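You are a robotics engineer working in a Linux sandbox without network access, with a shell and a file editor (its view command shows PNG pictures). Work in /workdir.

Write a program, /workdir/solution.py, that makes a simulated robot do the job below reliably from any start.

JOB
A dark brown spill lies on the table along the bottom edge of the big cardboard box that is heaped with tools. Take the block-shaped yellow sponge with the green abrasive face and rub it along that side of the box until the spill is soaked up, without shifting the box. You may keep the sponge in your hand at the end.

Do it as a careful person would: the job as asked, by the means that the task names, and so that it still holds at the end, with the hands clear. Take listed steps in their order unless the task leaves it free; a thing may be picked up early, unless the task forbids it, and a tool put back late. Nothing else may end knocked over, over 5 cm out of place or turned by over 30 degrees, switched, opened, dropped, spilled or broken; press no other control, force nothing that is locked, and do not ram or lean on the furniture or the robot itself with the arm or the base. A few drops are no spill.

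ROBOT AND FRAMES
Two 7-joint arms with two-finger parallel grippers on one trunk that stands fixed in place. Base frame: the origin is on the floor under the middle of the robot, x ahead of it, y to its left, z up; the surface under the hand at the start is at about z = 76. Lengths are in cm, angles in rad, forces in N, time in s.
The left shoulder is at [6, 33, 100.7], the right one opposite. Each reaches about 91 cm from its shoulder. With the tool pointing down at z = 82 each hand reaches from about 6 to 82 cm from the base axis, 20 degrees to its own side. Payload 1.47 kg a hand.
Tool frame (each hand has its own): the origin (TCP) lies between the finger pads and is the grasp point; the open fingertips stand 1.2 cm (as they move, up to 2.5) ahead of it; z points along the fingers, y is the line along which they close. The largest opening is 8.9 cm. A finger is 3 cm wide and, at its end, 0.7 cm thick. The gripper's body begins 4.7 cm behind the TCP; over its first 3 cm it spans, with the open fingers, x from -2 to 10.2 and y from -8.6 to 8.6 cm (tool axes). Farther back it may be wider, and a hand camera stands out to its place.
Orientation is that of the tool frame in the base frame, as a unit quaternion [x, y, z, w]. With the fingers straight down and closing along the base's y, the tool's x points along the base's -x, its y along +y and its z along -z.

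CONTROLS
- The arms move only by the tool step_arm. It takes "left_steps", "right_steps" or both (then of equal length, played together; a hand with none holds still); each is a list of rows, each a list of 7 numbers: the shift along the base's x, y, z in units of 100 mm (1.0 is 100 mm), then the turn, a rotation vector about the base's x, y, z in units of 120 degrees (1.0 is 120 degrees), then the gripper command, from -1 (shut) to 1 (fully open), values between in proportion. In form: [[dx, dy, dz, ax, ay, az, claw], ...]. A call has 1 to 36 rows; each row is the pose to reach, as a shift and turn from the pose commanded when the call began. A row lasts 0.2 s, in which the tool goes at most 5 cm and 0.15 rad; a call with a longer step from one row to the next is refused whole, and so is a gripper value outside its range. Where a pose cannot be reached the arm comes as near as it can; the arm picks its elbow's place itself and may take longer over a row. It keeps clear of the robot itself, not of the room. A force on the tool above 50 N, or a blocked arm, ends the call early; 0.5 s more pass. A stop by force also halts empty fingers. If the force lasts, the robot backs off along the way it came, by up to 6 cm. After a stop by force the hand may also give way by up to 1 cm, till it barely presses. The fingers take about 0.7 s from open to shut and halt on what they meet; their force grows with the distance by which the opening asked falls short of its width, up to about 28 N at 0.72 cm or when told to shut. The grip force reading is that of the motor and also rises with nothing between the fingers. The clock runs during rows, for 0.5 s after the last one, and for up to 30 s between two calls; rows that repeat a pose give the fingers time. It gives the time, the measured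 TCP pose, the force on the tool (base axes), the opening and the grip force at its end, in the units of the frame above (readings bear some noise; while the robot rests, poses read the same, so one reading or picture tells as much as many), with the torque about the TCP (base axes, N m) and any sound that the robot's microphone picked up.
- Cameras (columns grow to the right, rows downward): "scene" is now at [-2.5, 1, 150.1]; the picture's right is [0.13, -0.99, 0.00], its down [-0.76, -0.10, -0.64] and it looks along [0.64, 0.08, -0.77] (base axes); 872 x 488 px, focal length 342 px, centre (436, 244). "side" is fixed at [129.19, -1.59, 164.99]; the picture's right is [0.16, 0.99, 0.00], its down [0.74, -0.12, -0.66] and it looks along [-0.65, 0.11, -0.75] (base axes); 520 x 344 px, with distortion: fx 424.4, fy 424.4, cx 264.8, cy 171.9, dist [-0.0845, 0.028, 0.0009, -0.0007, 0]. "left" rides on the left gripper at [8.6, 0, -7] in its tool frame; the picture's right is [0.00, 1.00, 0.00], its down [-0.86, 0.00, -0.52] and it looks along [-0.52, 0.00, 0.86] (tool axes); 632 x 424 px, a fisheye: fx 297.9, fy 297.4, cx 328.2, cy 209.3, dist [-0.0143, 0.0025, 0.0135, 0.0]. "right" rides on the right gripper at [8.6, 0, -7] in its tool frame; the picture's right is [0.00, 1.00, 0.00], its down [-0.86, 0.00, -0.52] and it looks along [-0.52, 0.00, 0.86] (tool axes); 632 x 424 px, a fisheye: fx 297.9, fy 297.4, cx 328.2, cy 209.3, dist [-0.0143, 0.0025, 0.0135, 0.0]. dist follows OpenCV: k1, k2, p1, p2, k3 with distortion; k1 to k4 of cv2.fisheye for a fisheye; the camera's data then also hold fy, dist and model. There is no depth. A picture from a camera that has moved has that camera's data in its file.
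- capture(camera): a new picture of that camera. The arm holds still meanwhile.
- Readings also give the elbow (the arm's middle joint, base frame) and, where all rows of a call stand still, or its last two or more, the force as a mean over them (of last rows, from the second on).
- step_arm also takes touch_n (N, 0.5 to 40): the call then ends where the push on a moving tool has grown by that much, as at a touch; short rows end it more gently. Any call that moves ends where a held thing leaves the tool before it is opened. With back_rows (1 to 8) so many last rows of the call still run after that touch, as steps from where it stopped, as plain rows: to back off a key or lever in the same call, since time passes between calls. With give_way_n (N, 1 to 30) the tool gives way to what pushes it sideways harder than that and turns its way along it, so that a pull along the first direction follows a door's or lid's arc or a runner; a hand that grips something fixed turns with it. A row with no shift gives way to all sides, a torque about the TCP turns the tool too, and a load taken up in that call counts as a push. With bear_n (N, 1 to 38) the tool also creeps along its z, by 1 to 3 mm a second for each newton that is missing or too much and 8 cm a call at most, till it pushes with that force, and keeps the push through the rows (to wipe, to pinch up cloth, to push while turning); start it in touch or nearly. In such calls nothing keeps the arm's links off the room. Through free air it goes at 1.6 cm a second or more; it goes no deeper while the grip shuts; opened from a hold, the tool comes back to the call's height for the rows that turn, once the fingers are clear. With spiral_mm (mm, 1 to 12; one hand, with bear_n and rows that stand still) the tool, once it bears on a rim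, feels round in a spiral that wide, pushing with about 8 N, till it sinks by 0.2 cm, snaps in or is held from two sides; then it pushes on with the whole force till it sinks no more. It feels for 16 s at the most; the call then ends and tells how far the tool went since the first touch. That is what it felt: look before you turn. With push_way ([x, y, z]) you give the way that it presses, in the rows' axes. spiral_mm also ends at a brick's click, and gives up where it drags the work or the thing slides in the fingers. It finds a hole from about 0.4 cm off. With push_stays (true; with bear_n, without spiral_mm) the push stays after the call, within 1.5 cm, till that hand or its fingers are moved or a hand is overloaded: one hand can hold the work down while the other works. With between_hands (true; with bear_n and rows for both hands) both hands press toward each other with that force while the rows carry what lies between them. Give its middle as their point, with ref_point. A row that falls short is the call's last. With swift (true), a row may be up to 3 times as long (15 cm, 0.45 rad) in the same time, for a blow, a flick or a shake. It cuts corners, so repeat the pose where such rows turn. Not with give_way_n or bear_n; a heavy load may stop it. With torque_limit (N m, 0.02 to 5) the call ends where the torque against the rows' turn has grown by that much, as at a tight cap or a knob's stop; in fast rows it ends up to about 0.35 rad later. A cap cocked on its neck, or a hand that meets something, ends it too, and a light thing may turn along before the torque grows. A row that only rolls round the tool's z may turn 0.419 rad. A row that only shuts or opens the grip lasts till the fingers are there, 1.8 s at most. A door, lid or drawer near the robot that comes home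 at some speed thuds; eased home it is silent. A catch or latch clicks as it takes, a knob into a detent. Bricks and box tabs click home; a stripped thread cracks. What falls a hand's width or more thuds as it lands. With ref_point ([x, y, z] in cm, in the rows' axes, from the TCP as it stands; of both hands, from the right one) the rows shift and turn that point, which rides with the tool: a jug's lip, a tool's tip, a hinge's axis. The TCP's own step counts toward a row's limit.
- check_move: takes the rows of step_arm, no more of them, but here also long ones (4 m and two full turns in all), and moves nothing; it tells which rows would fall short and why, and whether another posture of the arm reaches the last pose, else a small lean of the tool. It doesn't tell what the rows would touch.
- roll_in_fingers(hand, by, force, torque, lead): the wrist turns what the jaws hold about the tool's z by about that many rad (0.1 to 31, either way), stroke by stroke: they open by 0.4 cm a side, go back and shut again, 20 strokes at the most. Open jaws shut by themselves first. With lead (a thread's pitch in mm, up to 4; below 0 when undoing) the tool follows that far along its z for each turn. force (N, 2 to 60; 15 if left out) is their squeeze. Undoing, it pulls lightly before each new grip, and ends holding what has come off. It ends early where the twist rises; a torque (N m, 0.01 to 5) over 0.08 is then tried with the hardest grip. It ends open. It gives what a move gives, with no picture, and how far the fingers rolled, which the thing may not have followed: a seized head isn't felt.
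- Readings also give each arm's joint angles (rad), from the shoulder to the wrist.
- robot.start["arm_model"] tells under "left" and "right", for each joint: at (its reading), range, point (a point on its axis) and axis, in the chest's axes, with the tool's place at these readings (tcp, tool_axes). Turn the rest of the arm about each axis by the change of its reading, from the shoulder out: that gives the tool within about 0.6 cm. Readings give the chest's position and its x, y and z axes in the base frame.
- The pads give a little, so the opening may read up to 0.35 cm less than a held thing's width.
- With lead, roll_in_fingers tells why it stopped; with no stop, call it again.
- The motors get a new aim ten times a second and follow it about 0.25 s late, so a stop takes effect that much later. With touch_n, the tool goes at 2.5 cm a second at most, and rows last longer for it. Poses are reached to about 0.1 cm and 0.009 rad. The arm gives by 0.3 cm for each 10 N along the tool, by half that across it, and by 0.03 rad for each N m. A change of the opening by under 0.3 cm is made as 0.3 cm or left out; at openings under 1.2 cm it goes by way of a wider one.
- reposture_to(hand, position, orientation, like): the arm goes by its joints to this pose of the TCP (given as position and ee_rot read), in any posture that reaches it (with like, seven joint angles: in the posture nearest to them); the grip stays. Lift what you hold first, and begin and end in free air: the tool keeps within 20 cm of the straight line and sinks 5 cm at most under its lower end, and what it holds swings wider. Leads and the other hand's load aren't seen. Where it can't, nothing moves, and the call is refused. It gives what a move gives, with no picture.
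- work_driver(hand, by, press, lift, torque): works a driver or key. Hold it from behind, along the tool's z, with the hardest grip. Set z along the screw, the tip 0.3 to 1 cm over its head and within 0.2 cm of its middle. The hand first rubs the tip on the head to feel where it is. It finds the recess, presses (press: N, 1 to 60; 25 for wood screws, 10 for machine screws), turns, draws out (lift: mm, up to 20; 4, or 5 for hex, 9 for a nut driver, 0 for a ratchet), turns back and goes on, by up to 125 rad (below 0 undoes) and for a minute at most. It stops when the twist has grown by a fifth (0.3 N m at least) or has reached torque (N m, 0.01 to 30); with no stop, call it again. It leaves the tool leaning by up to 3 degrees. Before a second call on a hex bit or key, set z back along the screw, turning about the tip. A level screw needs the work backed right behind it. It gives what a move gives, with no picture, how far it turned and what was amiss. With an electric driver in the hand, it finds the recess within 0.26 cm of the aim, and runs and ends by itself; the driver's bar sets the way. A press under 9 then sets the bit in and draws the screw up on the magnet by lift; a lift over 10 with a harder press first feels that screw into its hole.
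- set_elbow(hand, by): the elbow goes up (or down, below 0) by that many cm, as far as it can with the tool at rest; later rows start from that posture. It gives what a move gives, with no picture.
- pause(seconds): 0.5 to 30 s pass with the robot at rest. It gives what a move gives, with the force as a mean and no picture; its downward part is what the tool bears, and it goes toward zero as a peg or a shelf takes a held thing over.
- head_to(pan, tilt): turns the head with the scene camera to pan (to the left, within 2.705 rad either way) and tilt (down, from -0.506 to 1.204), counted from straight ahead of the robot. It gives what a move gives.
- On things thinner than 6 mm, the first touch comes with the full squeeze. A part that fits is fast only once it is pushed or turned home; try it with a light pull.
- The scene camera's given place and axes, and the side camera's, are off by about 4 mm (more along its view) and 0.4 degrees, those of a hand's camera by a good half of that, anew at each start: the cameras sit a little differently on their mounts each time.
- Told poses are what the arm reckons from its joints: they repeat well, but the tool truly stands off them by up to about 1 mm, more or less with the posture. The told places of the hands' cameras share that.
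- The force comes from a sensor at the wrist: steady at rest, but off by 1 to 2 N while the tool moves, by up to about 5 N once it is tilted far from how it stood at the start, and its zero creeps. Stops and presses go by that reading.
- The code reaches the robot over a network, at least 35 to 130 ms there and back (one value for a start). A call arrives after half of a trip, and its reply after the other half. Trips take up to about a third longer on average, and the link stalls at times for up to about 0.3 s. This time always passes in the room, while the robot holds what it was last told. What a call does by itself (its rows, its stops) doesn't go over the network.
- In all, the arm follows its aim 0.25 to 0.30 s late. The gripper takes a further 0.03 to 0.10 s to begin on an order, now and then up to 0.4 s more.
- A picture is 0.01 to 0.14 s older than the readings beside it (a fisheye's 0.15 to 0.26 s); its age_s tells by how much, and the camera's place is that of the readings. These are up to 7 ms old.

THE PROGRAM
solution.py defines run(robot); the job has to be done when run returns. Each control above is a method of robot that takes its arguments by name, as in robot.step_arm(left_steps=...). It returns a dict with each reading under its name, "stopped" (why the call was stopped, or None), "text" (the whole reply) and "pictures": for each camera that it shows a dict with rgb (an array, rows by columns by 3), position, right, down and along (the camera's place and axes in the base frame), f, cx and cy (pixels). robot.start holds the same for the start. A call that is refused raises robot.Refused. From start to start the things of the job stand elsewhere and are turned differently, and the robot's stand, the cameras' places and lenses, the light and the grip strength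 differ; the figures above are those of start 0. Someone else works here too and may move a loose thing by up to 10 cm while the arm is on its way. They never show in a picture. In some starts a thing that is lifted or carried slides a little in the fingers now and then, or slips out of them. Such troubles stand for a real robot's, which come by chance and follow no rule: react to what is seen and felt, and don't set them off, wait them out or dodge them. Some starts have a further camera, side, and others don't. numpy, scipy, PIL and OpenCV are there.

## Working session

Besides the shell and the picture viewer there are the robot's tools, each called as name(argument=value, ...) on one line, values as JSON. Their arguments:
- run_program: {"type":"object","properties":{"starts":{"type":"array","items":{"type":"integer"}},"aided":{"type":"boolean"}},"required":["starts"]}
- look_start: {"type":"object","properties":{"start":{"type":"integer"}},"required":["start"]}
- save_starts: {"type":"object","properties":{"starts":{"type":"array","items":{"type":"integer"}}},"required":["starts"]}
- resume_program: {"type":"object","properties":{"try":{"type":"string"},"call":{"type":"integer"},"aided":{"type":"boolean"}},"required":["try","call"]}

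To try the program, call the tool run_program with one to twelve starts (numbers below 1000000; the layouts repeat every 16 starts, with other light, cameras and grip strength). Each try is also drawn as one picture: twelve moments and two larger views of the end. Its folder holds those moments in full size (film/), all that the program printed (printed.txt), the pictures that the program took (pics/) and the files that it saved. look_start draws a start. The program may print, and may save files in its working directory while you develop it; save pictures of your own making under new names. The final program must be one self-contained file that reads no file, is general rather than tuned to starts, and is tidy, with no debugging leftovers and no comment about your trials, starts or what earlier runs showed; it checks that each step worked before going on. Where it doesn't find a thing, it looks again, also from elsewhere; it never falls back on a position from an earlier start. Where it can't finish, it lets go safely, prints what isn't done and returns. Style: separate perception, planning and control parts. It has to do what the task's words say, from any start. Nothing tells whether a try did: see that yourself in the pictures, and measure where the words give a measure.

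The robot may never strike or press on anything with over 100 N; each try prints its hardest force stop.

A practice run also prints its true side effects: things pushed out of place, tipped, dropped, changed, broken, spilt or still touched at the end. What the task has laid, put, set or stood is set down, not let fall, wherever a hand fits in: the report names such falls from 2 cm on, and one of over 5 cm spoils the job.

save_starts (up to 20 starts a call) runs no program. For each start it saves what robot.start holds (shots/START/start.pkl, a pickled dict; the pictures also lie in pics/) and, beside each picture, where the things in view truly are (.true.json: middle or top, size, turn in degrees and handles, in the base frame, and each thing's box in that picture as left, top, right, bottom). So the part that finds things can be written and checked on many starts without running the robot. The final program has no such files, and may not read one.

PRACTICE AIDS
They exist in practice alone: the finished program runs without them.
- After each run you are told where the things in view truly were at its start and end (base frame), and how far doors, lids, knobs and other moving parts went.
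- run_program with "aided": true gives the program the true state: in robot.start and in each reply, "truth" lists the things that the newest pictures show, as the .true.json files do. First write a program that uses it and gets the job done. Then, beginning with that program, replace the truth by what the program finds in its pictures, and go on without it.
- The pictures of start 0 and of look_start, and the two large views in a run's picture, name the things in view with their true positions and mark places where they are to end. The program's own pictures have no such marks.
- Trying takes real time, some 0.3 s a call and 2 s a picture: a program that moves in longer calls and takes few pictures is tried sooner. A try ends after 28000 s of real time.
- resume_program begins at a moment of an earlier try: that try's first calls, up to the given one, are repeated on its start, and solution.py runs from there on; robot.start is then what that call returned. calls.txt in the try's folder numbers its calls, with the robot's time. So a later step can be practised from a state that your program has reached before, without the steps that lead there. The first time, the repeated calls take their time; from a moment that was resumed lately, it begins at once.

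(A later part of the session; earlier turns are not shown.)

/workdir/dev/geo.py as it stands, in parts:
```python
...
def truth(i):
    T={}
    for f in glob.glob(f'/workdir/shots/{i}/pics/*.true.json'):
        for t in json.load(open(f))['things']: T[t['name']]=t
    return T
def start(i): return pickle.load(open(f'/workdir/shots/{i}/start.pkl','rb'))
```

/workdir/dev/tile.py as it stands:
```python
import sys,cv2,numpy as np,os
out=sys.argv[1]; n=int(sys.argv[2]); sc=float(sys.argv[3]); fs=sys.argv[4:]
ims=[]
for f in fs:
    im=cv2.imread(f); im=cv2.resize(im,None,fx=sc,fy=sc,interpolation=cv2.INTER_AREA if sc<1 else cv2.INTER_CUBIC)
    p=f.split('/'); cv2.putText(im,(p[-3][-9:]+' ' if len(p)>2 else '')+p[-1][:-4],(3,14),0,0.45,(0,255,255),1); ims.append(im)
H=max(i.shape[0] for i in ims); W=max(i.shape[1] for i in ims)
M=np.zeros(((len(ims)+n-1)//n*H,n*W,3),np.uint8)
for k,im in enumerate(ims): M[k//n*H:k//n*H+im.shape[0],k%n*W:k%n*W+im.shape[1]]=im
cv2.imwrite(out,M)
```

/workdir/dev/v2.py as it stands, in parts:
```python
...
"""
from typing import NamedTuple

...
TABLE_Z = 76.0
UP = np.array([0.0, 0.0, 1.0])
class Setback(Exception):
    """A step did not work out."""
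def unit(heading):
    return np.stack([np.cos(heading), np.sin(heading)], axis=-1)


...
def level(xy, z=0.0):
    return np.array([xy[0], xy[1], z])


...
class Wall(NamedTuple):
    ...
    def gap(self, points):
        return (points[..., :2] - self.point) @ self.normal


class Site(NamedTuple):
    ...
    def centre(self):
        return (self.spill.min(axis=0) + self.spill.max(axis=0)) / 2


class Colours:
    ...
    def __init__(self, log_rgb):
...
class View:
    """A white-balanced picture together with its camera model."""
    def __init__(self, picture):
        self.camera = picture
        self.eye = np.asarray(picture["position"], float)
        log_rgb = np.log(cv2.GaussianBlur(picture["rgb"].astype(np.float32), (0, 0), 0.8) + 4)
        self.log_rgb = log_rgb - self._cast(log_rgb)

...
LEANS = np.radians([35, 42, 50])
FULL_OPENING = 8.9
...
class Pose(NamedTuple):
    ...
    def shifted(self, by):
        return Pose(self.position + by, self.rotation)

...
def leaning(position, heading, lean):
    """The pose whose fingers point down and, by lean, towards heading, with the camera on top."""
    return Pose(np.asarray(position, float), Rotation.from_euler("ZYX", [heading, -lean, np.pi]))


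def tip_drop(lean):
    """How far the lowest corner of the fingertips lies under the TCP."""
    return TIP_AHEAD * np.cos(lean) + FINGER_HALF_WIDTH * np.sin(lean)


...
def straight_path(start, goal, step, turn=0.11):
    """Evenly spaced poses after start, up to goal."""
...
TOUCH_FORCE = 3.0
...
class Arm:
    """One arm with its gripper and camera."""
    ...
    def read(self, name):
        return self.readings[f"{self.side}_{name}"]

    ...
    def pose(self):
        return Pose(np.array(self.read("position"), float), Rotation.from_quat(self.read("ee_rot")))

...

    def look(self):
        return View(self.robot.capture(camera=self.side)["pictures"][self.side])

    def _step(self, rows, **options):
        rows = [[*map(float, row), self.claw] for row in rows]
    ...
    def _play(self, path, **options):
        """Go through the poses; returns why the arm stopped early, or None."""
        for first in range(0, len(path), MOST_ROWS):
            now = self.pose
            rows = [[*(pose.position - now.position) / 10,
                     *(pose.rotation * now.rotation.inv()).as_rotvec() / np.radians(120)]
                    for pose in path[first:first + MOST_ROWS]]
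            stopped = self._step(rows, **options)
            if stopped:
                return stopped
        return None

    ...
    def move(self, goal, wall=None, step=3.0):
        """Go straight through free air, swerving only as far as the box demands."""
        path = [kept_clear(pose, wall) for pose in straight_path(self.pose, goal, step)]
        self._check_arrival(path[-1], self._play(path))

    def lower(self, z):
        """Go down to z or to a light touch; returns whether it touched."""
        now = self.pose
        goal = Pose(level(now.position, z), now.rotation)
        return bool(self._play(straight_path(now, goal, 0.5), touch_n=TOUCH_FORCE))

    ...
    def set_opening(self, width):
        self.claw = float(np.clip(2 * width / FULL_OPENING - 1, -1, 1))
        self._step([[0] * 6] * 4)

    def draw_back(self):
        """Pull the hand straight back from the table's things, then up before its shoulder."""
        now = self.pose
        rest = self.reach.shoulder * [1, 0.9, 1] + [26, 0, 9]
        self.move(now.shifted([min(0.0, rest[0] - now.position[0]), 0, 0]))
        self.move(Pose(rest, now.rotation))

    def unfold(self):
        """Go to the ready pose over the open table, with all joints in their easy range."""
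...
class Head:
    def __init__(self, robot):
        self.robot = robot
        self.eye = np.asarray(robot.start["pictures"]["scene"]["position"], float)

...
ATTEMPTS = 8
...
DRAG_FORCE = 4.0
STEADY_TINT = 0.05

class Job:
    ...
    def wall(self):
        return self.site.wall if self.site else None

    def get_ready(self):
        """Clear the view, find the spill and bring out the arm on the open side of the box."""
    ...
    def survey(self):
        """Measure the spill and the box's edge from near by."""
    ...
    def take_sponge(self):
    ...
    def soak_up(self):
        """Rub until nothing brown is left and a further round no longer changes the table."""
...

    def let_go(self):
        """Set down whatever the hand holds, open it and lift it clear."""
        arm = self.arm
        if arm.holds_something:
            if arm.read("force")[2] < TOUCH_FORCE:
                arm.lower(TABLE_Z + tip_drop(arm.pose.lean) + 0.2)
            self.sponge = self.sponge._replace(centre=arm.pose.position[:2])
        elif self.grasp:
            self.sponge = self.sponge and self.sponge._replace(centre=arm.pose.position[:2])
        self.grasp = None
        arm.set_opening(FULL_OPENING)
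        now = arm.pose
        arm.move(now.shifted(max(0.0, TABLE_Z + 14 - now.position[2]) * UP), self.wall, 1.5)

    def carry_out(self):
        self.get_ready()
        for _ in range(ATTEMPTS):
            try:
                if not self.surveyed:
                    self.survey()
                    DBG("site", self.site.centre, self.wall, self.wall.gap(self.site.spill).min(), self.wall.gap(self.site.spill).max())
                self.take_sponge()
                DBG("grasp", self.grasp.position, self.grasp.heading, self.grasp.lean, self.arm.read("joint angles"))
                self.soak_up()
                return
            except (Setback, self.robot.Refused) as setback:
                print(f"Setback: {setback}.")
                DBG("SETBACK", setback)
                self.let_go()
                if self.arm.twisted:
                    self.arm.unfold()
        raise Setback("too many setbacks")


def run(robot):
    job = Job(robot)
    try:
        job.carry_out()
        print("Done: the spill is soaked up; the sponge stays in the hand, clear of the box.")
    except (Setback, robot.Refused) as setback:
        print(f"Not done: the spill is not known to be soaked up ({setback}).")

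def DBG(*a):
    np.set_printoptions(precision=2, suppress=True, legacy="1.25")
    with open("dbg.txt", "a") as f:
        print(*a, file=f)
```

View /workdir/dev/t.png

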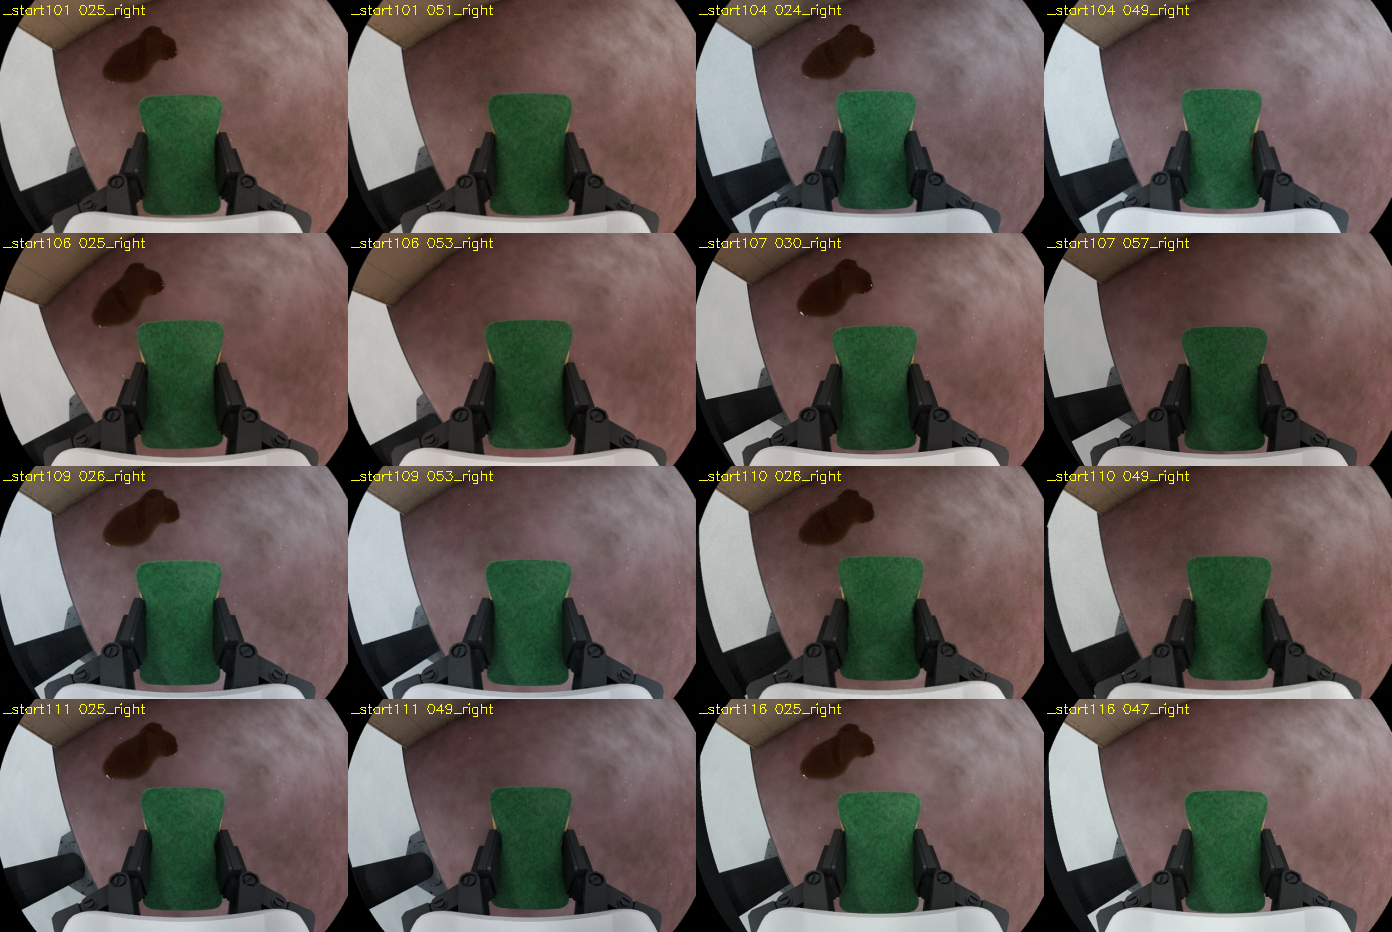

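```bash
cd /workdir; cp dev/v2.py dev/v3.py; python3 - <<'EOF'
p='dev/v3.py'; s=open(p).read()
def rep(a,b):
    global s
    assert s.count(a)==1,(s.count(a),a)
    s=s.replace(a,b)

rep('''    def look(self):
        return View(self.robot.capture(camera=self.side)''','''    def look(self):
        """A picture from the hand, once it has come to rest."""
        self.readings = self.robot.pause(seconds=0.5)
        return View(self.robot.capture(camera=self.side)''')
rep('''    def lower(self, z):''','''    def edge_towards(self, position):
        """Go straight through free air as far towards position as the joints allow."""
        now = self.pose
        stopped = self._play(straight_path(now, Pose(position, now.rotation), 3.0))
        if stopped and np.linalg.norm(self.read("force")) > 2 * TOUCH_FORCE:
            raise Setback(f"the hand met something: {stopped}")

    def lower(self, z):''')
rep('''        now = self.pose
        rest = self.reach.shoulder * [1, 0.9, 1] + [26, 0, 9]
        self.move(now.shifted([min(0.0, rest[0] - now.position[0]), 0, 0]))
        self.move(Pose(rest, now.rotation))
''','''        rest = self.reach.shoulder * [1, 0.9, 1] + [26, 0, 9]
        self.edge_towards(np.minimum(self.pose.position, [rest[0], np.inf, np.inf]))
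        self.edge_towards(rest)
''')
rep('''        now = self.pose
        if now.position[2] < ready.position[2] - 3:
            self._play(straight_path(now, Pose(ready.position, now.rotation), 3.0))
''','''        if self.pose.position[2] < ready.position[2] - 3:
            self.edge_towards(ready.position)
''')
rep('STEADY_TINT = 0.05','STEADY_TINT = 0.08')
i=s.index('    def let_go(self):'); j=s.index('def DBG(')
s=s[:i]+'''    def let_go(self):
        """Set down whatever the hand holds, open it and lift it clear."""
        arm = self.arm
        if arm.holds_something and arm.read("force")[2] < TOUCH_FORCE:
            arm.lower(TABLE_Z + tip_drop(arm.pose.lean) + 0.2)
        if self.grasp:
            self.sponge = self.sponge._replace(centre=arm.pose.position[:2], heading=arm.pose.heading)
            self.grasp = None
        arm.set_opening(FULL_OPENING)
        now = arm.pose
        arm.move(now.shifted(max(0.0, TABLE_Z + 14 - now.position[2]) * UP), self.wall, 1.5)

    def attempt(self):
        """Do the job from wherever the last attempt left off."""
        if self.arm is None:
            self.get_ready()
        else:
            self.let_go()
        if self.arm.twisted:
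            self.arm.unfold()
        if not self.surveyed:
            self.survey()
            DBG("site", self.site.centre, self.wall, self.wall.gap(self.site.spill).min(), self.wall.gap(self.site.spill).max())
        self.take_sponge()
        DBG("grasp", self.grasp.position, self.grasp.heading, self.grasp.lean, self.arm.read("joint angles"))
        self.soak_up()


def run(robot):
    job = Job(robot)
    for _ in range(ATTEMPTS):
        try:
            job.attempt()
            print("Done: the spill is soaked up; the sponge stays in the hand, clear of the box.")
            return
        except (Setback, robot.Refused) as setback:
            print(f"Setback: {setback}.")
            DBG("SETBACK", setback)
    if job.arm:
        with suppress(Setback, robot.Refused):
            job.let_go()
    print("Not done: the spill is not known to be soaked up.")


'''+s[j:]
rep('from typing import NamedTuple','from contextlib import suppress\nfrom typing import NamedTuple')
rep('''    def __init__(self, robot):
        self.robot = robot
        self.head = Head(robot)''','''    def __init__(self, robot):
        self.robot = robot
        self.head = Head(robot)''')
open(p,'w').write(s)
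EOF
cat > dev/fault_tail.py <<'EOF'


# ---- fault injection (development only) ----
_run = run
def _raw(arm, claw, n=4):
    arm.robot.step_arm(**{arm.side+"_steps": [[0]*6+[claw]]*n})

def run(robot):
    import types
    key = round(robot.start["right_position"][0], 1), round(robot.start["right_position"][1], 1)
    mode = MODES.get(key, "none"); DBG("MODE", key, mode); print("mode", mode)
    count = {}
    def first(name, n=1):
        count[name] = count.get(name, 0) + 1
        return count[name] == n
    ms, ins, sl, sv, pg = Job.measure_sponge, Job.inspect, Arm.slide, Job.survey, plan_grasp
    def measure(self):
        if mode == "guess" and first("m"):
            self.sponge = self.sponge._replace(centre=self.sponge.centre + [-7, 7], heading=self.sponge.heading + 0.7)
        if mode == "lost" and first("m"):
            self.sponge = None
        if mode == "wrong" and first("m"):
            self.sponge = self.sponge._replace(centre=np.array([62., 8.]))
        ms(self)
        if mode == "late3" and first("m"):
            self.sponge = self.sponge._replace(centre=self.sponge.centre + 3.5 * unit(self.sponge.heading + np.pi/2))
        if mode == "late3" and count["m"] == 2:
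            self.sponge = self.sponge._replace(centre=self.sponge.centre + [-6, 8])
    def inspect(self):
        a = self.arm
        if mode == "drop" and first("i"):
            a.move(a.pose.shifted(np.array([0, 5, 2.]))); _raw(a, 1.0); a.readings = robot.step_arm(right_steps=[[0]*6+[a.claw]]*4)
            DBG("empty grip", a.read("opening"), a.read("grip_force"))
        if mode == "drop" and count["i"] == 3:
            _raw(a, 1.0); _raw(a, a.claw)
        if mode.startswith("flip") and first("i"):
            ang = float(mode[4:])
            p = leaning([62, -12, 96], 0.3, LEANS[0]); a.move(p)
            q = Pose(p.position, Rotation.from_rotvec(level(unit(0.3)) * np.radians(ang)) * p.rotation)
            a.move(q); _raw(a, 1.0, 6); _raw(a, a.claw); a.readings = robot.pause(seconds=0.5); a.move(p)
        return ins(self)
    def slide(self, goals, force, step):
        if mode == "rubdrop" and first("s", 2):
            sl(self, goals[:2], force, step); _raw(self, 1.0); self.claw = 1.0
            self.move(self.pose.shifted(5 * UP)); self.set_opening(4.6); return
        sl(self, goals, force, step)
    def grasp_plan(block, reach, wall):
        if mode == "drag" and count.get("dragged") is None and block.centre[0] > 76:
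            return None
        return pg(block, reach, wall)
    Job.measure_sponge, Job.inspect, Arm.slide = measure, inspect, slide
    globals()["plan_grasp"] = grasp_plan
    _run(robot)
EOF
cat > dev/mkfault.py <<'EOF'
import sys; sys.path.insert(0,'dev')
from geo import start
modes={}
for a in sys.argv[2:]:
    i,m=a.split(':'); p=start(int(i)%16)['right_position']; modes[(round(p[0],1),round(p[1],1))]=m
open('solution.py','w').write(open(sys.argv[1]).read()+'\nMODES=%r\n'%modes+open('dev/fault_tail.py').read())
print(modes)
EOF
python3 - <<'EOF'
import sys; sys.path.insert(0,'/workdir/dev')
from geo import *
for i in range(16):
    T=truth(i); print(i,[start(j)['right_position'] for j in (i,i+16,i+32)], T['sponge']['centre'][:2], T['banana box']['centre'][:2])
EOF
```

```text
0 [[47.8, -30.7, 101.44], [51.9, -32.32, 99.46], [54.65, -30.16, 98.64]] [69.6, -25.0] [75.1, 39.9]
1 [[47.35, -29.32, 98.25], [39.8, -23.65, 107.85], [43.97, -25.43, 103.0]] [83.0, -23.2] [75.1, 34.9]
2 [[43.8, -26.48, 107.15], [49.31, -29.22, 96.95], [39.64, -23.87, 106.71]] [58.7, -32.0] [70.1, 39.9]
3 [[55.77, -26.93, 99.07], [43.23, -16.58, 106.79], [42.65, -17.92, 103.66]] [59.8, -15.1] [70.1, 44.9]
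4 [[41.51, -20.55, 103.99], [61.75, -24.33, 97.68], [34.05, -61.58, 106.73]] [80.9, -18.1] [70.1, 39.9]
5 [[41.83, -19.75, 105.98], [41.3, -21.02, 104.61], [42.04, -19.2, 103.14]] [53.5, -26.2] [75.1, 44.9]
6 [[44.85, -11.44, 97.49], [44.89, -11.27, 103.1], [36.97, -13.03, 107.45]] [81.5, -1.7] [75.1, 39.9]
7 [[50.87, -17.76, 96.83], [48.59, -22.19, 99.92], [42.7, -17.87, 99.99]] [76.1, -3.8] [75.1, 39.9]
8 [[43.69, -15.37, 99.08], [56.59, -24.66, 97.67], [48.29, -19.68, 97.86]] [55.0, -10.6] [75.1, 39.9]
9 [[42.28, -19.0, 103.93], [55.26, -26.35, 99.51], [43.43, -15.98, 107.23]] [78.8, -13.1] [80.1, 34.9]
10 [[45.02, -26.42, 102.2], [45.05, -30.77, 101.19], [50.67, -34.6, 97.8]] [60.2, -27.7] [80.1, 39.9]
11 [[42.2, -18.84, 106.25], [58.13, -25.88, 98.77], [33.33, -62.28, 105.39]] [74.4, -16.5] [75.1, 34.9]
12 [[42.56, -18.06, 101.65], [44.55, -12.63, 103.13], [44.85, -11.51, 101.08]] [54.7, -2.7] [70.1, 39.9]
13 [[41.2, -21.06, 105.69], [39.98, -23.29, 106.94], [40.03, -23.26, 103.35]] [76.4, -19.0] [75.1, 39.9]
14 [[40.22, -22.77, 104.23], [41.22, -21.04, 103.74], [40.4, -22.6, 104.46]] [53.0, -31.8] [70.1, 44.9]
15 [[44.61, -24.22, 100.93], [47.96, -31.1, 102.34], [32.31, -63.22, 103.27]] [71.7, -21.5] [80.1, 34.9]
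```

```bash
cd /workdir; python3 dev/mkfault.py dev/v3.py 0:guess 2:lost 3:late3 7:drop 8:rubdrop 1:drag 10:wrong && python3 -c "import solution"
```

```text
{(47.8, -30.7): 'guess', (43.8, -26.5): 'lost', (55.8, -26.9): 'late3', (50.9, -17.8): 'drop', (43.7, -15.4): 'rubdrop', (47.4, -29.3): 'drag', (45.0, -26.4): 'wrong'}
```

run_program(starts=[0,2,3,7,8,1,10])

```text
start 0: the program ran to its end; ended at 96 s after 49 calls; force stops 0; side effects: none; picture: runs/010_start0/film.png
truly, at the start (base frame, cm): sponge middle [69.6, -25.0, 77.6]; banana box middle [75.1, 39.9, 88.0], turned -90.0 degrees; rack strap pack middle [57.6, 26.7, 95.4], turned -90.0 degrees; wall plug box middle [58.8, 29.0, 90.1], turned -89.0 degrees; curtain ring bag middle [55.3, 35.9, 96.6], turned -91.0 degrees; tube spanner middle [64.3, 30.9, 95.9], turned -88.0 degrees; tube patch box middle [61.5, 34.4, 94.9], turned -92.0 degrees; nail box middle [58.8, 29.4, 81.3], turned -89.0 degrees; eye bolt middle [61.0, 40.1, 96.4], turned -82.0 degrees; pulley block middle [56.7, 43.8, 92.7], turned -90.0 degrees; drill plug middle [68.6, 34.8, 91.4], turned -100.0 degrees; rubber sheet roll middle [72.1, 27.2, 86.1], turned -86.0 degrees; torn carton middle [65.2, 39.8, 94.3], turned -87.0 degrees; tack box middle [69.8, 34.5, 83.1], turned -89.0 degrees; hex key wallet middle [68.6, 43.6, 95.5], turned -98.0 degrees; drill chuck middle [75.2, 34.1, 89.5], turned to 0.0 degrees (shut 0.0, open 360.0)
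truly, at the end (base frame, cm): sponge middle [62.2, -0.8, 81.6]; banana box middle [75.1, 39.9, 88.0], turned -90.0 degrees; curtain ring bag middle [55.3, 35.9, 96.6], turned -91.0 degrees; rack strap pack middle [57.6, 26.7, 95.4], turned -90.0 degrees; rubber sheet roll middle [72.1, 27.2, 86.1], turned -86.0 degrees; nail box middle [58.8, 29.4, 81.3], turned -89.0 degrees; wall plug box middle [58.8, 29.0, 90.1], turned -89.0 degrees; pulley block middle [56.7, 43.8, 92.7], turned -90.0 degrees; tube patch box middle [61.5, 34.4, 94.9], turned -92.0 degrees; eye bolt middle [61.0, 40.1, 96.4], turned -82.0 degrees; tube spanner middle [64.3, 30.9, 95.9], turned -88.0 degrees; sander start button middle [60.0, 50.0, 100.5], slid to -0.0 (shut 0.0, open 0.3); tack box middle [69.8, 34.5, 83.1], turned -89.0 degrees; drill plug middle [68.6, 34.8, 91.4], turned -100.0 degrees; drill chuck middle [75.2, 34.1, 89.5], turned to 0.0 degrees (shut 0.0, open 360.0); torn carton middle [65.2, 39.8, 94.3], turned -87.0 degrees
truly, parts that move: drill chuck turns from 0 (shut) to 360 (open) degrees: 0 at the start, 0 to 0 on the way, 0 at the end; sander start button slides from 0 (shut) to 3 (open) mm: -0 at the start, -0 to -0 on the way, -0 at the end
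mode guess
Done: the spill is soaked up; the sponge stays in the hand, clear of the box.

start 2: the program ran to its end; ended at 94 s after 50 calls; force stops 0; side effects: none; picture: runs/010_start2/film.png
truly, at the start (base frame, cm): sponge middle [58.7, -32.0, 77.6]; banana box middle [70.1, 39.9, 88.0], turned -90.0 degrees; rack strap pack middle [52.6, 26.7, 95.4], turned -90.0 degrees; wall plug box middle [53.8, 29.0, 90.1], turned -89.0 degrees; curtain ring bag middle [50.3, 35.9, 96.6], turned -91.0 degrees; tube spanner middle [59.3, 30.9, 95.9], turned -88.0 degrees; tube patch box middle [56.5, 34.4, 94.9], turned -92.0 degrees; nail box middle [53.8, 29.4, 81.3], turned -89.0 degrees; eye bolt middle [56.0, 40.1, 96.4], turned -82.0 degrees; rubber sheet roll middle [67.1, 27.2, 86.1], turned -86.0 degrees; drill plug middle [63.6, 34.8, 91.4], turned -100.0 degrees; pulley block middle [51.7, 43.8, 92.7], turned -90.0 degrees; torn carton middle [60.2, 39.8, 94.3], turned -87.0 degrees; tack box middle [64.8, 34.5, 83.1], turned -89.0 degrees; drill chuck middle [70.2, 34.1, 89.5], turned to 0.0 degrees (shut 0.0, open 360.0); hex key wallet middle [63.6, 43.6, 95.5], turned -98.0 degrees
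truly, at the end (base frame, cm): sponge middle [57.4, -0.7, 81.6]; banana box middle [70.1, 39.9, 88.0], turned -90.0 degrees; curtain ring bag middle [50.3, 35.9, 96.6], turned -91.0 degrees; rack strap pack middle [52.6, 26.7, 95.4], turned -90.0 degrees; tube patch box middle [56.5, 34.4, 94.9], turned -92.0 degrees; wall plug box middle [53.8, 29.0, 90.1], turned -89.0 degrees; pulley block middle [51.7, 43.8, 92.7], turned -90.0 degrees; eye bolt middle [56.0, 40.1, 96.4], turned -82.0 degrees; rubber sheet roll middle [67.1, 27.2, 86.1], turned -86.0 degrees; nail box middle [53.8, 29.4, 81.3], turned -89.0 degrees; tube spanner middle [59.3, 30.9, 95.9], turned -88.0 degrees; sander start button middle [55.0, 50.0, 100.5], slid to -0.0 (shut 0.0, open 0.3); torn carton middle [60.2, 39.8, 94.3], turned -87.0 degrees; tack box middle [64.8, 34.5, 83.1], turned -89.0 degrees; drill plug middle [63.6, 34.8, 91.4], turned -100.0 degrees; hex key wallet middle [63.6, 43.6, 95.5], turned -98.0 degrees
truly, parts that move: drill chuck turns from 0 (shut) to 360 (open) degrees: 0 at the start, 0 to 0 on the way, 0 at the end; sander start button slides from 0 (shut) to 3 (open) mm: -0 at the start, -0 to -0 on the way, -0 at the end
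mode lost
Done: the spill is soaked up; the sponge stays in the hand, clear of the box.

start 3: the program ran to its end; ended at 125 s after 73 calls; force stops 0; side effects: none; picture: runs/010_start3/film.png
truly, at the start (base frame, cm): sponge middle [59.8, -15.1, 77.6]; banana box middle [70.1, 44.9, 88.0], turned -90.0 degrees; rack strap pack middle [52.6, 31.7, 95.4], turned -90.0 degrees; wall plug box middle [53.8, 34.0, 90.1], turned -89.0 degrees; curtain ring bag middle [50.3, 40.9, 96.6], turned -91.0 degrees; tube spanner middle [59.3, 35.9, 95.9], turned -88.0 degrees; tube patch box middle [56.5, 39.4, 94.9], turned -92.0 degrees; wire brush middle [73.5, -39.0, 78.0], turned -88.0 degrees; nail box middle [53.8, 34.4, 81.3], turned -89.0 degrees; eye bolt middle [56.0, 45.1, 96.4], turned -82.0 degrees; rubber sheet roll middle [67.1, 32.2, 86.1], turned -86.0 degrees; drill plug middle [63.6, 39.8, 91.4], turned -100.0 degrees; pulley block middle [51.7, 48.8, 92.7], turned -90.0 degrees; torn carton middle [60.2, 44.8, 94.3], turned -87.0 degrees; tack box middle [64.8, 39.5, 83.1], turned -89.0 degrees; hex key wallet middle [63.6, 48.6, 95.5], turned -98.0 degrees
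truly, at the end (base frame, cm): sponge middle [57.3, 4.7, 81.7]; banana box middle [70.1, 44.9, 88.0], turned -90.0 degrees; rack strap pack middle [52.6, 31.7, 95.4], turned -90.0 degrees; curtain ring bag middle [50.3, 40.9, 96.6], turned -91.0 degrees; wall plug box middle [53.8, 34.0, 90.1], turned -89.0 degrees; rubber sheet roll middle [67.1, 32.2, 86.1], turned -86.0 degrees; tube patch box middle [56.5, 39.4, 94.9], turned -92.0 degrees; nail box middle [53.8, 34.4, 81.3], turned -89.0 degrees; eye bolt middle [56.0, 45.1, 96.4], turned -82.0 degrees; pulley block middle [51.7, 48.8, 92.7], turned -90.0 degrees; tube spanner middle [59.3, 35.9, 95.9], turned -88.0 degrees; sander start button middle [55.0, 55.0, 100.5], slid to -0.0 (shut 0.0, open 0.3); tack box middle [64.8, 39.5, 83.1], turned -89.0 degrees; torn carton middle [60.2, 44.8, 94.3], turned -87.0 degrees; drill plug middle [63.6, 39.8, 91.4], turned -100.0 degrees; steel rod middle [86.6, 29.5, 99.1], turned -6.0 degrees
truly, parts that move: sander start button slides from 0 (shut) to 3 (open) mm: -0 at the start, -0 to -0 on the way, -0 at the end
mode late3
Setback: a finger met something on the way down.
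Setback: the sponge sits askew in the fingers.
Done: the spill is soaked up; the sponge stays in the hand, clear of the box.

start 7: the program ran to its end; ended at 169 s after 96 calls; force stops 0; side effects: none; picture: runs/010_start7/film.png
truly, at the start (base frame, cm): sponge middle [76.1, -3.8, 77.6]; banana box middle [75.1, 39.9, 88.0], turned -90.0 degrees; rack strap pack middle [57.6, 26.7, 95.4], turned -90.0 degrees; curtain ring bag middle [55.3, 35.9, 96.6], turned -91.0 degrees; wall plug box middle [58.8, 29.0, 90.1], turned -89.0 degrees; tube patch box middle [61.5, 34.4, 94.9], turned -92.0 degrees; tube spanner middle [64.3, 30.9, 95.9], turned -88.0 degrees; eye bolt middle [61.0, 40.1, 96.4], turned -82.0 degrees; pulley block middle [56.7, 43.8, 92.7], turned -90.0 degrees; nail box middle [58.8, 29.4, 81.3], turned -89.0 degrees; torn carton middle [65.2, 39.8, 94.3], turned -87.0 degrees; sander start button middle [60.0, 50.0, 100.5], slid to -0.0 (shut 0.0, open 0.3); drill plug middle [68.6, 34.8, 91.4], turned -100.0 degrees; staple box middle [62.1, 41.6, 83.0], turned -90.0 degrees; hex key wallet middle [68.6, 43.6, 95.5], turned -98.0 degrees; rubber sheet roll middle [72.1, 27.2, 86.1], turned -86.0 degrees
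truly, at the end (base frame, cm): sponge middle [62.4, -0.5, 81.6]; banana box middle [75.1, 39.9, 88.0], turned -90.0 degrees; curtain ring bag middle [55.3, 35.9, 96.6], turned -91.0 degrees; rack strap pack middle [57.6, 26.7, 95.4], turned -90.0 degrees; rubber sheet roll middle [72.1, 27.2, 86.1], turned -86.0 degrees; nail box middle [58.8, 29.4, 81.3], turned -89.0 degrees; wall plug box middle [58.8, 29.0, 90.1], turned -89.0 degrees; pulley block middle [56.7, 43.8, 92.7], turned -90.0 degrees; tube patch box middle [61.5, 34.4, 94.9], turned -92.0 degrees; eye bolt middle [61.0, 40.1, 96.4], turned -82.0 degrees; tube spanner middle [64.3, 30.9, 95.9], turned -88.0 degrees; sander start button middle [60.0, 50.0, 100.5], slid to -0.0 (shut 0.0, open 0.3); drill plug middle [68.6, 34.8, 91.4], turned -100.0 degrees; drill chuck middle [75.2, 34.1, 89.5], turned to 0.0 degrees (shut 0.0, open 360.0); torn carton middle [65.2, 39.8, 94.3], turned -87.0 degrees; steel rod middle [91.6, 24.5, 99.1], turned -6.0 degrees
truly, parts that move: sander start button slides from 0 (shut) to 3 (open) mm: -0 at the start, -0 to -0 on the way, -0 at the end; drill chuck turns from 0 (shut) to 360 (open) degrees: 0 at the start, 0 to 0 on the way, 0 at the end; drill trigger slides from 0 (shut) to 7 (open) mm: -0 at the start, -0 to -0 on the way, -0 at the end
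mode drop
Setback: the sponge is not in the fingers.
Setback: the sponge is not in the fingers.
Done: the spill is soaked up; the sponge stays in the hand, clear of the box.

start 8: the program ran to its end; ended at 99 s after 61 calls; force stops 0; side effects: none; picture: runs/010_start8/film.png
truly, at the start (base frame, cm): sponge middle [55.0, -10.6, 77.6]; banana box middle [75.1, 39.9, 88.0], turned -90.0 degrees; rack strap pack middle [57.6, 26.7, 95.4], turned -90.0 degrees; curtain ring bag middle [55.3, 35.9, 96.6], turned -91.0 degrees; wall plug box middle [58.8, 29.0, 90.1], turned -89.0 degrees; tube patch box middle [61.5, 34.4, 94.9], turned -92.0 degrees; tube spanner middle [64.3, 30.9, 95.9], turned -88.0 degrees; nail box middle [58.8, 29.4, 81.3], turned -89.0 degrees; eye bolt middle [61.0, 40.1, 96.4], turned -82.0 degrees; pulley block middle [56.7, 43.8, 92.7], turned -90.0 degrees; drill plug middle [68.6, 34.8, 91.4], turned -100.0 degrees; torn carton middle [65.2, 39.8, 94.3], turned -87.0 degrees; rubber sheet roll middle [72.1, 27.2, 86.1], turned -86.0 degrees; sander start button middle [60.0, 50.0, 100.5], slid to -0.0 (shut 0.0, open 0.3); staple box middle [62.1, 41.6, 83.0], turned -90.0 degrees; hex key wallet middle [68.6, 43.6, 95.5], turned -98.0 degrees
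truly, at the end (base frame, cm): sponge middle [62.2, -0.5, 81.8]; banana box middle [75.1, 39.9, 88.0], turned -90.0 degrees; curtain ring bag middle [55.3, 35.9, 96.6], turned -91.0 degrees; rack strap pack middle [57.6, 26.7, 95.4], turned -90.0 degrees; rubber sheet roll middle [72.1, 27.2, 86.1], turned -86.0 degrees; nail box middle [58.8, 29.4, 81.3], turned -89.0 degrees; wall plug box middle [58.8, 29.0, 90.1], turned -89.0 degrees; pulley block middle [56.7, 43.8, 92.7], turned -90.0 degrees; tube patch box middle [61.5, 34.4, 94.9], turned -92.0 degrees; eye bolt middle [61.0, 40.1, 96.4], turned -82.0 degrees; tube spanner middle [64.3, 30.9, 95.9], turned -88.0 degrees; sander start button middle [60.0, 50.0, 100.5], slid to -0.0 (shut 0.0, open 0.3); drill plug middle [68.6, 34.8, 91.4], turned -100.0 degrees; drill chuck middle [75.2, 34.0, 89.5], turned to 0.0 degrees (shut 0.0, open 360.0); torn carton middle [65.2, 39.8, 94.3], turned -86.0 degrees; steel rod middle [91.6, 24.5, 99.1], turned -6.0 degrees
truly, parts that move: sander start button slides from 0 (shut) to 3 (open) mm: -0 at the start, -0 to -0 on the way, -0 at the end; drill chuck turns from 0 (shut) to 360 (open) degrees: 0 at the start, 0 to 0 on the way, 0 at the end; drill trigger slides from 0 (shut) to 7 (open) mm: -0 at the start, -0 to -0 on the way, -0 at the end
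mode rubdrop
Setback: the sponge is not in the fingers.
Done: the spill is soaked up; the sponge stays in the hand, clear of the box.

start 1: the program ran to its end; ended at 152 s after 99 calls; force stops 0; side effects: none; picture: runs/010_start1/film.png
truly, at the start (base frame, cm): sponge middle [83.0, -23.2, 77.6]; banana box middle [75.1, 34.9, 88.0], turned -90.0 degrees; rack strap pack middle [57.6, 21.7, 95.4], turned -90.0 degrees; curtain ring bag middle [55.3, 30.9, 96.6], turned -91.0 degrees; wall plug box middle [58.8, 24.0, 90.1], turned -89.0 degrees; tube patch box middle [61.5, 29.4, 94.9], turned -92.0 degrees; tube spanner middle [64.3, 25.9, 95.9], turned -88.0 degrees; eye bolt middle [61.0, 35.1, 96.4], turned -82.0 degrees; pulley block middle [56.7, 38.8, 92.7], turned -90.0 degrees; nail box middle [58.8, 24.4, 81.3], turned -89.0 degrees; torn carton middle [65.2, 34.8, 94.3], turned -87.0 degrees; drill plug middle [68.6, 29.8, 91.4], turned -100.0 degrees; sander start button middle [60.0, 45.0, 100.5], slid to -0.0 (shut 0.0, open 0.3); rubber sheet roll middle [72.1, 22.2, 86.1], turned -86.0 degrees; staple box middle [62.1, 36.6, 83.0], turned -90.0 degrees; hex key wallet middle [68.6, 38.6, 95.5], turned -98.0 degrees
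truly, at the end (base frame, cm): sponge middle [62.5, -5.8, 81.7]; banana box middle [75.1, 34.9, 88.0], turned -90.0 degrees; curtain ring bag middle [55.3, 30.9, 96.6], turned -91.0 degrees; rubber sheet roll middle [72.1, 22.2, 86.1], turned -86.0 degrees; rack strap pack middle [57.6, 21.7, 95.4], turned -90.0 degrees; pulley block middle [56.7, 38.8, 92.7], turned -90.0 degrees; nail box middle [58.8, 24.4, 81.3], turned -89.0 degrees; wall plug box middle [58.8, 24.0, 90.1], turned -89.0 degrees; eye bolt middle [61.0, 35.1, 96.4], turned -82.0 degrees; tube patch box middle [61.5, 29.4, 94.9], turned -92.0 degrees; sander start button middle [60.0, 45.0, 100.5], slid to -0.0 (shut 0.0, open 0.3); tube spanner middle [64.3, 25.9, 95.9], turned -88.0 degrees; tack box middle [69.8, 29.5, 83.1], turned -89.0 degrees; drill plug middle [68.6, 29.8, 91.4], turned -100.0 degrees; torn carton middle [65.2, 34.8, 94.3], turned -87.0 degrees; drill chuck middle [75.2, 29.1, 89.5], turned to 0.0 degrees (shut 0.0, open 360.0)
truly, parts that move: sander start button slides from 0 (shut) to 3 (open) mm: -0 at the start, -0 to -0 on the way, -0 at the end; drill chuck turns from 0 (shut) to 360 (open) degrees: 0 at the start, 0 to 0 on the way, 0 at the end
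mode drag
Setback: the sponge could not be measured.
Done: the spill is soaked up; the sponge stays in the hand, clear of the box.

start 10: the program ran to its end; ended at 111 s after 55 calls; force stops 0; side effects: none; picture: runs/010_start10/film.png
truly, at the start (base frame, cm): sponge middle [60.2, -27.7, 77.6]; banana box middle [80.1, 39.9, 88.0], turned -90.0 degrees; rack strap pack middle [62.6, 26.7, 95.4], turned -90.0 degrees; wall plug box middle [63.8, 29.0, 90.1], turned -89.0 degrees; curtain ring bag middle [60.3, 35.9, 96.6], turned -91.0 degrees; tube spanner middle [69.3, 30.9, 95.9], turned -88.0 degrees; tube patch box middle [66.5, 34.4, 94.9], turned -92.0 degrees; nail box middle [63.8, 29.4, 81.3], turned -89.0 degrees; eye bolt middle [66.0, 40.1, 96.4], turned -82.0 degrees; rubber sheet roll middle [77.1, 27.2, 86.1], turned -86.0 degrees; pulley block middle [61.7, 43.8, 92.7], turned -90.0 degrees; torn carton middle [70.2, 39.8, 94.3], turned -87.0 degrees; staple box middle [67.1, 41.6, 83.0], turned -90.0 degrees; hex key wallet middle [73.6, 43.6, 95.5], turned -98.0 degrees; sander start button middle [65.0, 50.0, 100.5], slid to -0.0 (shut 0.0, open 0.3)
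truly, at the end (base frame, cm): sponge middle [67.0, -0.6, 81.7]; banana box middle [80.1, 39.9, 88.0], turned -90.0 degrees; rubber sheet roll middle [77.1, 27.2, 86.1], turned -86.0 degrees; rack strap pack middle [62.6, 26.7, 95.4], turned -90.0 degrees; nail box middle [63.8, 29.4, 81.3], turned -89.0 degrees; wall plug box middle [63.8, 29.0, 90.1], turned -89.0 degrees; curtain ring bag middle [60.3, 35.9, 96.6], turned -91.0 degrees; tube spanner middle [69.3, 30.9, 95.9], turned -88.0 degrees; pulley block middle [61.7, 43.8, 92.7], turned -90.0 degrees; tube patch box middle [66.5, 34.4, 94.9], turned -92.0 degrees; eye bolt middle [66.0, 40.1, 96.4], turned -82.0 degrees; sander start button middle [65.0, 50.0, 100.5], slid to -0.0 (shut 0.0, open 0.3); steel rod middle [96.6, 24.5, 99.1], turned -6.0 degrees; drill cord middle [87.4, 31.6, 96.1]; torn carton middle [70.2, 39.8, 94.3], turned -87.0 degrees; staple box middle [67.1, 41.6, 83.0], turned -90.0 degrees
truly, parts that move: sander start button slides from 0 (shut) to 3 (open) mm: -0 at the start, -0 to -0 on the way, -0 at the end
mode wrong
Done: the spill is soaked up; the sponge stays in the hand, clear of the box.
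```

```bash
cd /workdir; cat > dev/dbg.sh <<'EOF'
#!/bin/bash
pat=$1; shift
for d in "$@"; do echo == $d; cut -c1-220 $d/dbg.txt | sed -E 's/array//g; s/np.float64//g; s/([0-9]\.[0-9]{2})[0-9]+/\1/g; s/Block\(centre=//' | grep -E "$pat"; done
EOF
chmod +x dev/dbg.sh; dev/dbg.sh 'block|SETB|empty|tint|^grasp' runs/010_*; python3 dev/tile.py dev/t.png 5 0.45 $(ls runs/010_start1/pics/*_right.png | sed -n 3,22p)
```

```text
== runs/010_start0
block ([ 69.79, -25.01]), heading=0.32, length=9.20, width=6.25, height=3.01) 0.04
grasp [ 69.32 -25.17  79.64] 0.32 0.61 [0.20, 0.53, -0.00, 1.96, 1.04, 0.08, -1.13]
tint 0.80
tint 0.02
== runs/010_start1
block ([ 83.28, -23.49]), heading=3.62, length=9.39, width=6.13, height=2.16) 0.42
block ([ 83.34, -23.41]), heading=3.56, length=9.57, width=6.75, height=0.98) 0.40
block ([ 83.28, -23.47]), heading=0.48, length=9.44, width=6.17, height=2.12) 0.38
block ([ 83.27, -23.48]), heading=3.62, length=9.45, width=6.16, height=2.11) 0.37
block ([ 83.37, -23.4 ]), heading=0.42, length=9.59, width=6.75, height=0.91) 0.42
block ([ 83.26, -23.51]), heading=0.48, length=9.42, width=6.11, height=2.19) 0.38
SETBACK the sponge could not be measured
block ([ 82.94, -23.48]), heading=3.58, length=9.26, width=6.29, height=2.80) 0.03
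block ([ 69.31, -15.53]), heading=0.38, length=9.26, width=6.27, height=2.87) 0.03
grasp [ 68.85 -15.72  79.64] 0.38 0.61 [0.08, 0.56, 0.18, 2.02, -0.04, -0.04, -0.12]
tint 1.03
tint 0.02
== runs/010_start10
block ([ 60.02, -27.59]), heading=0.45, length=9.22, width=6.31, height=2.89) 0.05
grasp [ 59.57 -27.81  79.64] 0.45 0.61 [2.37, -0.42, -2.38, 2.42, -0.24, -0.13, -0.33]
tint 0.92
tint 0.01
== runs/010_start2
block ([ 58.9 , -32.16]), heading=1.25, length=9.31, width=6.32, height=2.69) 0.03
grasp [ 58.75 -32.63  79.64] 1.25 0.61 [0.54, 0.54, -0.83, 2.02, 1.21, 1.11, -2.24]
tint 0.80
tint 0.03
== runs/010_start3
block ([ 59.55, -15.4 ]), heading=0.67, length=9.30, width=6.21, height=3.47) 0.04
SETBACK a finger met something on the way down
block ([ 59.57, -15.4 ]), heading=3.81, length=9.27, width=6.23, height=3.55) 0.03
SETBACK the sponge sits askew in the fingers
block ([ 59.59, -15.41]), heading=3.81, length=9.27, width=6.18, height=3.57) 0.04
grasp [ 59.2  -15.72  79.64] 0.67 0.61 [0.31, 0.34, 0.06, 2.18, 1.45, 0.15, -1.71]
tint 1.06
tint 0.01
== runs/010_start7
block ([76.21, -3.77]), heading=0.45, length=9.26, width=6.28, height=3.36) 0.04
grasp [75.76 -3.99 79.64] 0.45 0.61 [0.53, 0.84, -0.14, 1.48, 0.49, 0.22, -0.44]
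empty grip 4.75 0.0
SETBACK the sponge is not in the fingers
block ([76.62,  1.23]), heading=0.44, length=9.13, width=6.31, height=3.46) 0.07
grasp [76.17  1.01 79.64] 0.44 0.61 [0.54, 0.92, -0.11, 1.36, 0.21, 0.26, -0.13]
tint 0.97
SETBACK the sponge is not in the fingers
block ([62.1 , -0.98]), heading=4.26, length=9.21, width=6.21, height=3.40) 0.04
grasp [61.88 -1.43 79.64] 1.12 0.61 [-0.21, 0.69, 0.72, 1.95, 0.04, 0.19, -0.89]
tint 0.00
== runs/010_start8
block ([ 54.89, -10.68]), heading=4.44, length=9.17, width=6.26, height=3.18) 0.07
grasp [ 54.76 -11.16  79.64] 1.30 0.61 [0.21, 0.31, 0.09, 2.19, 1.08, 0.53, -1.93]
SETBACK the sponge is not in the fingers
block ([67.44, 13.5 ]), heading=1.13, length=9.29, width=6.31, height=2.99) 0.03
grasp [67.23 13.04 79.64] 1.13 0.61 [0.60, 0.89, -0.00, 1.32, 0.67, 0.47, -1.07]
tint 0.01
```

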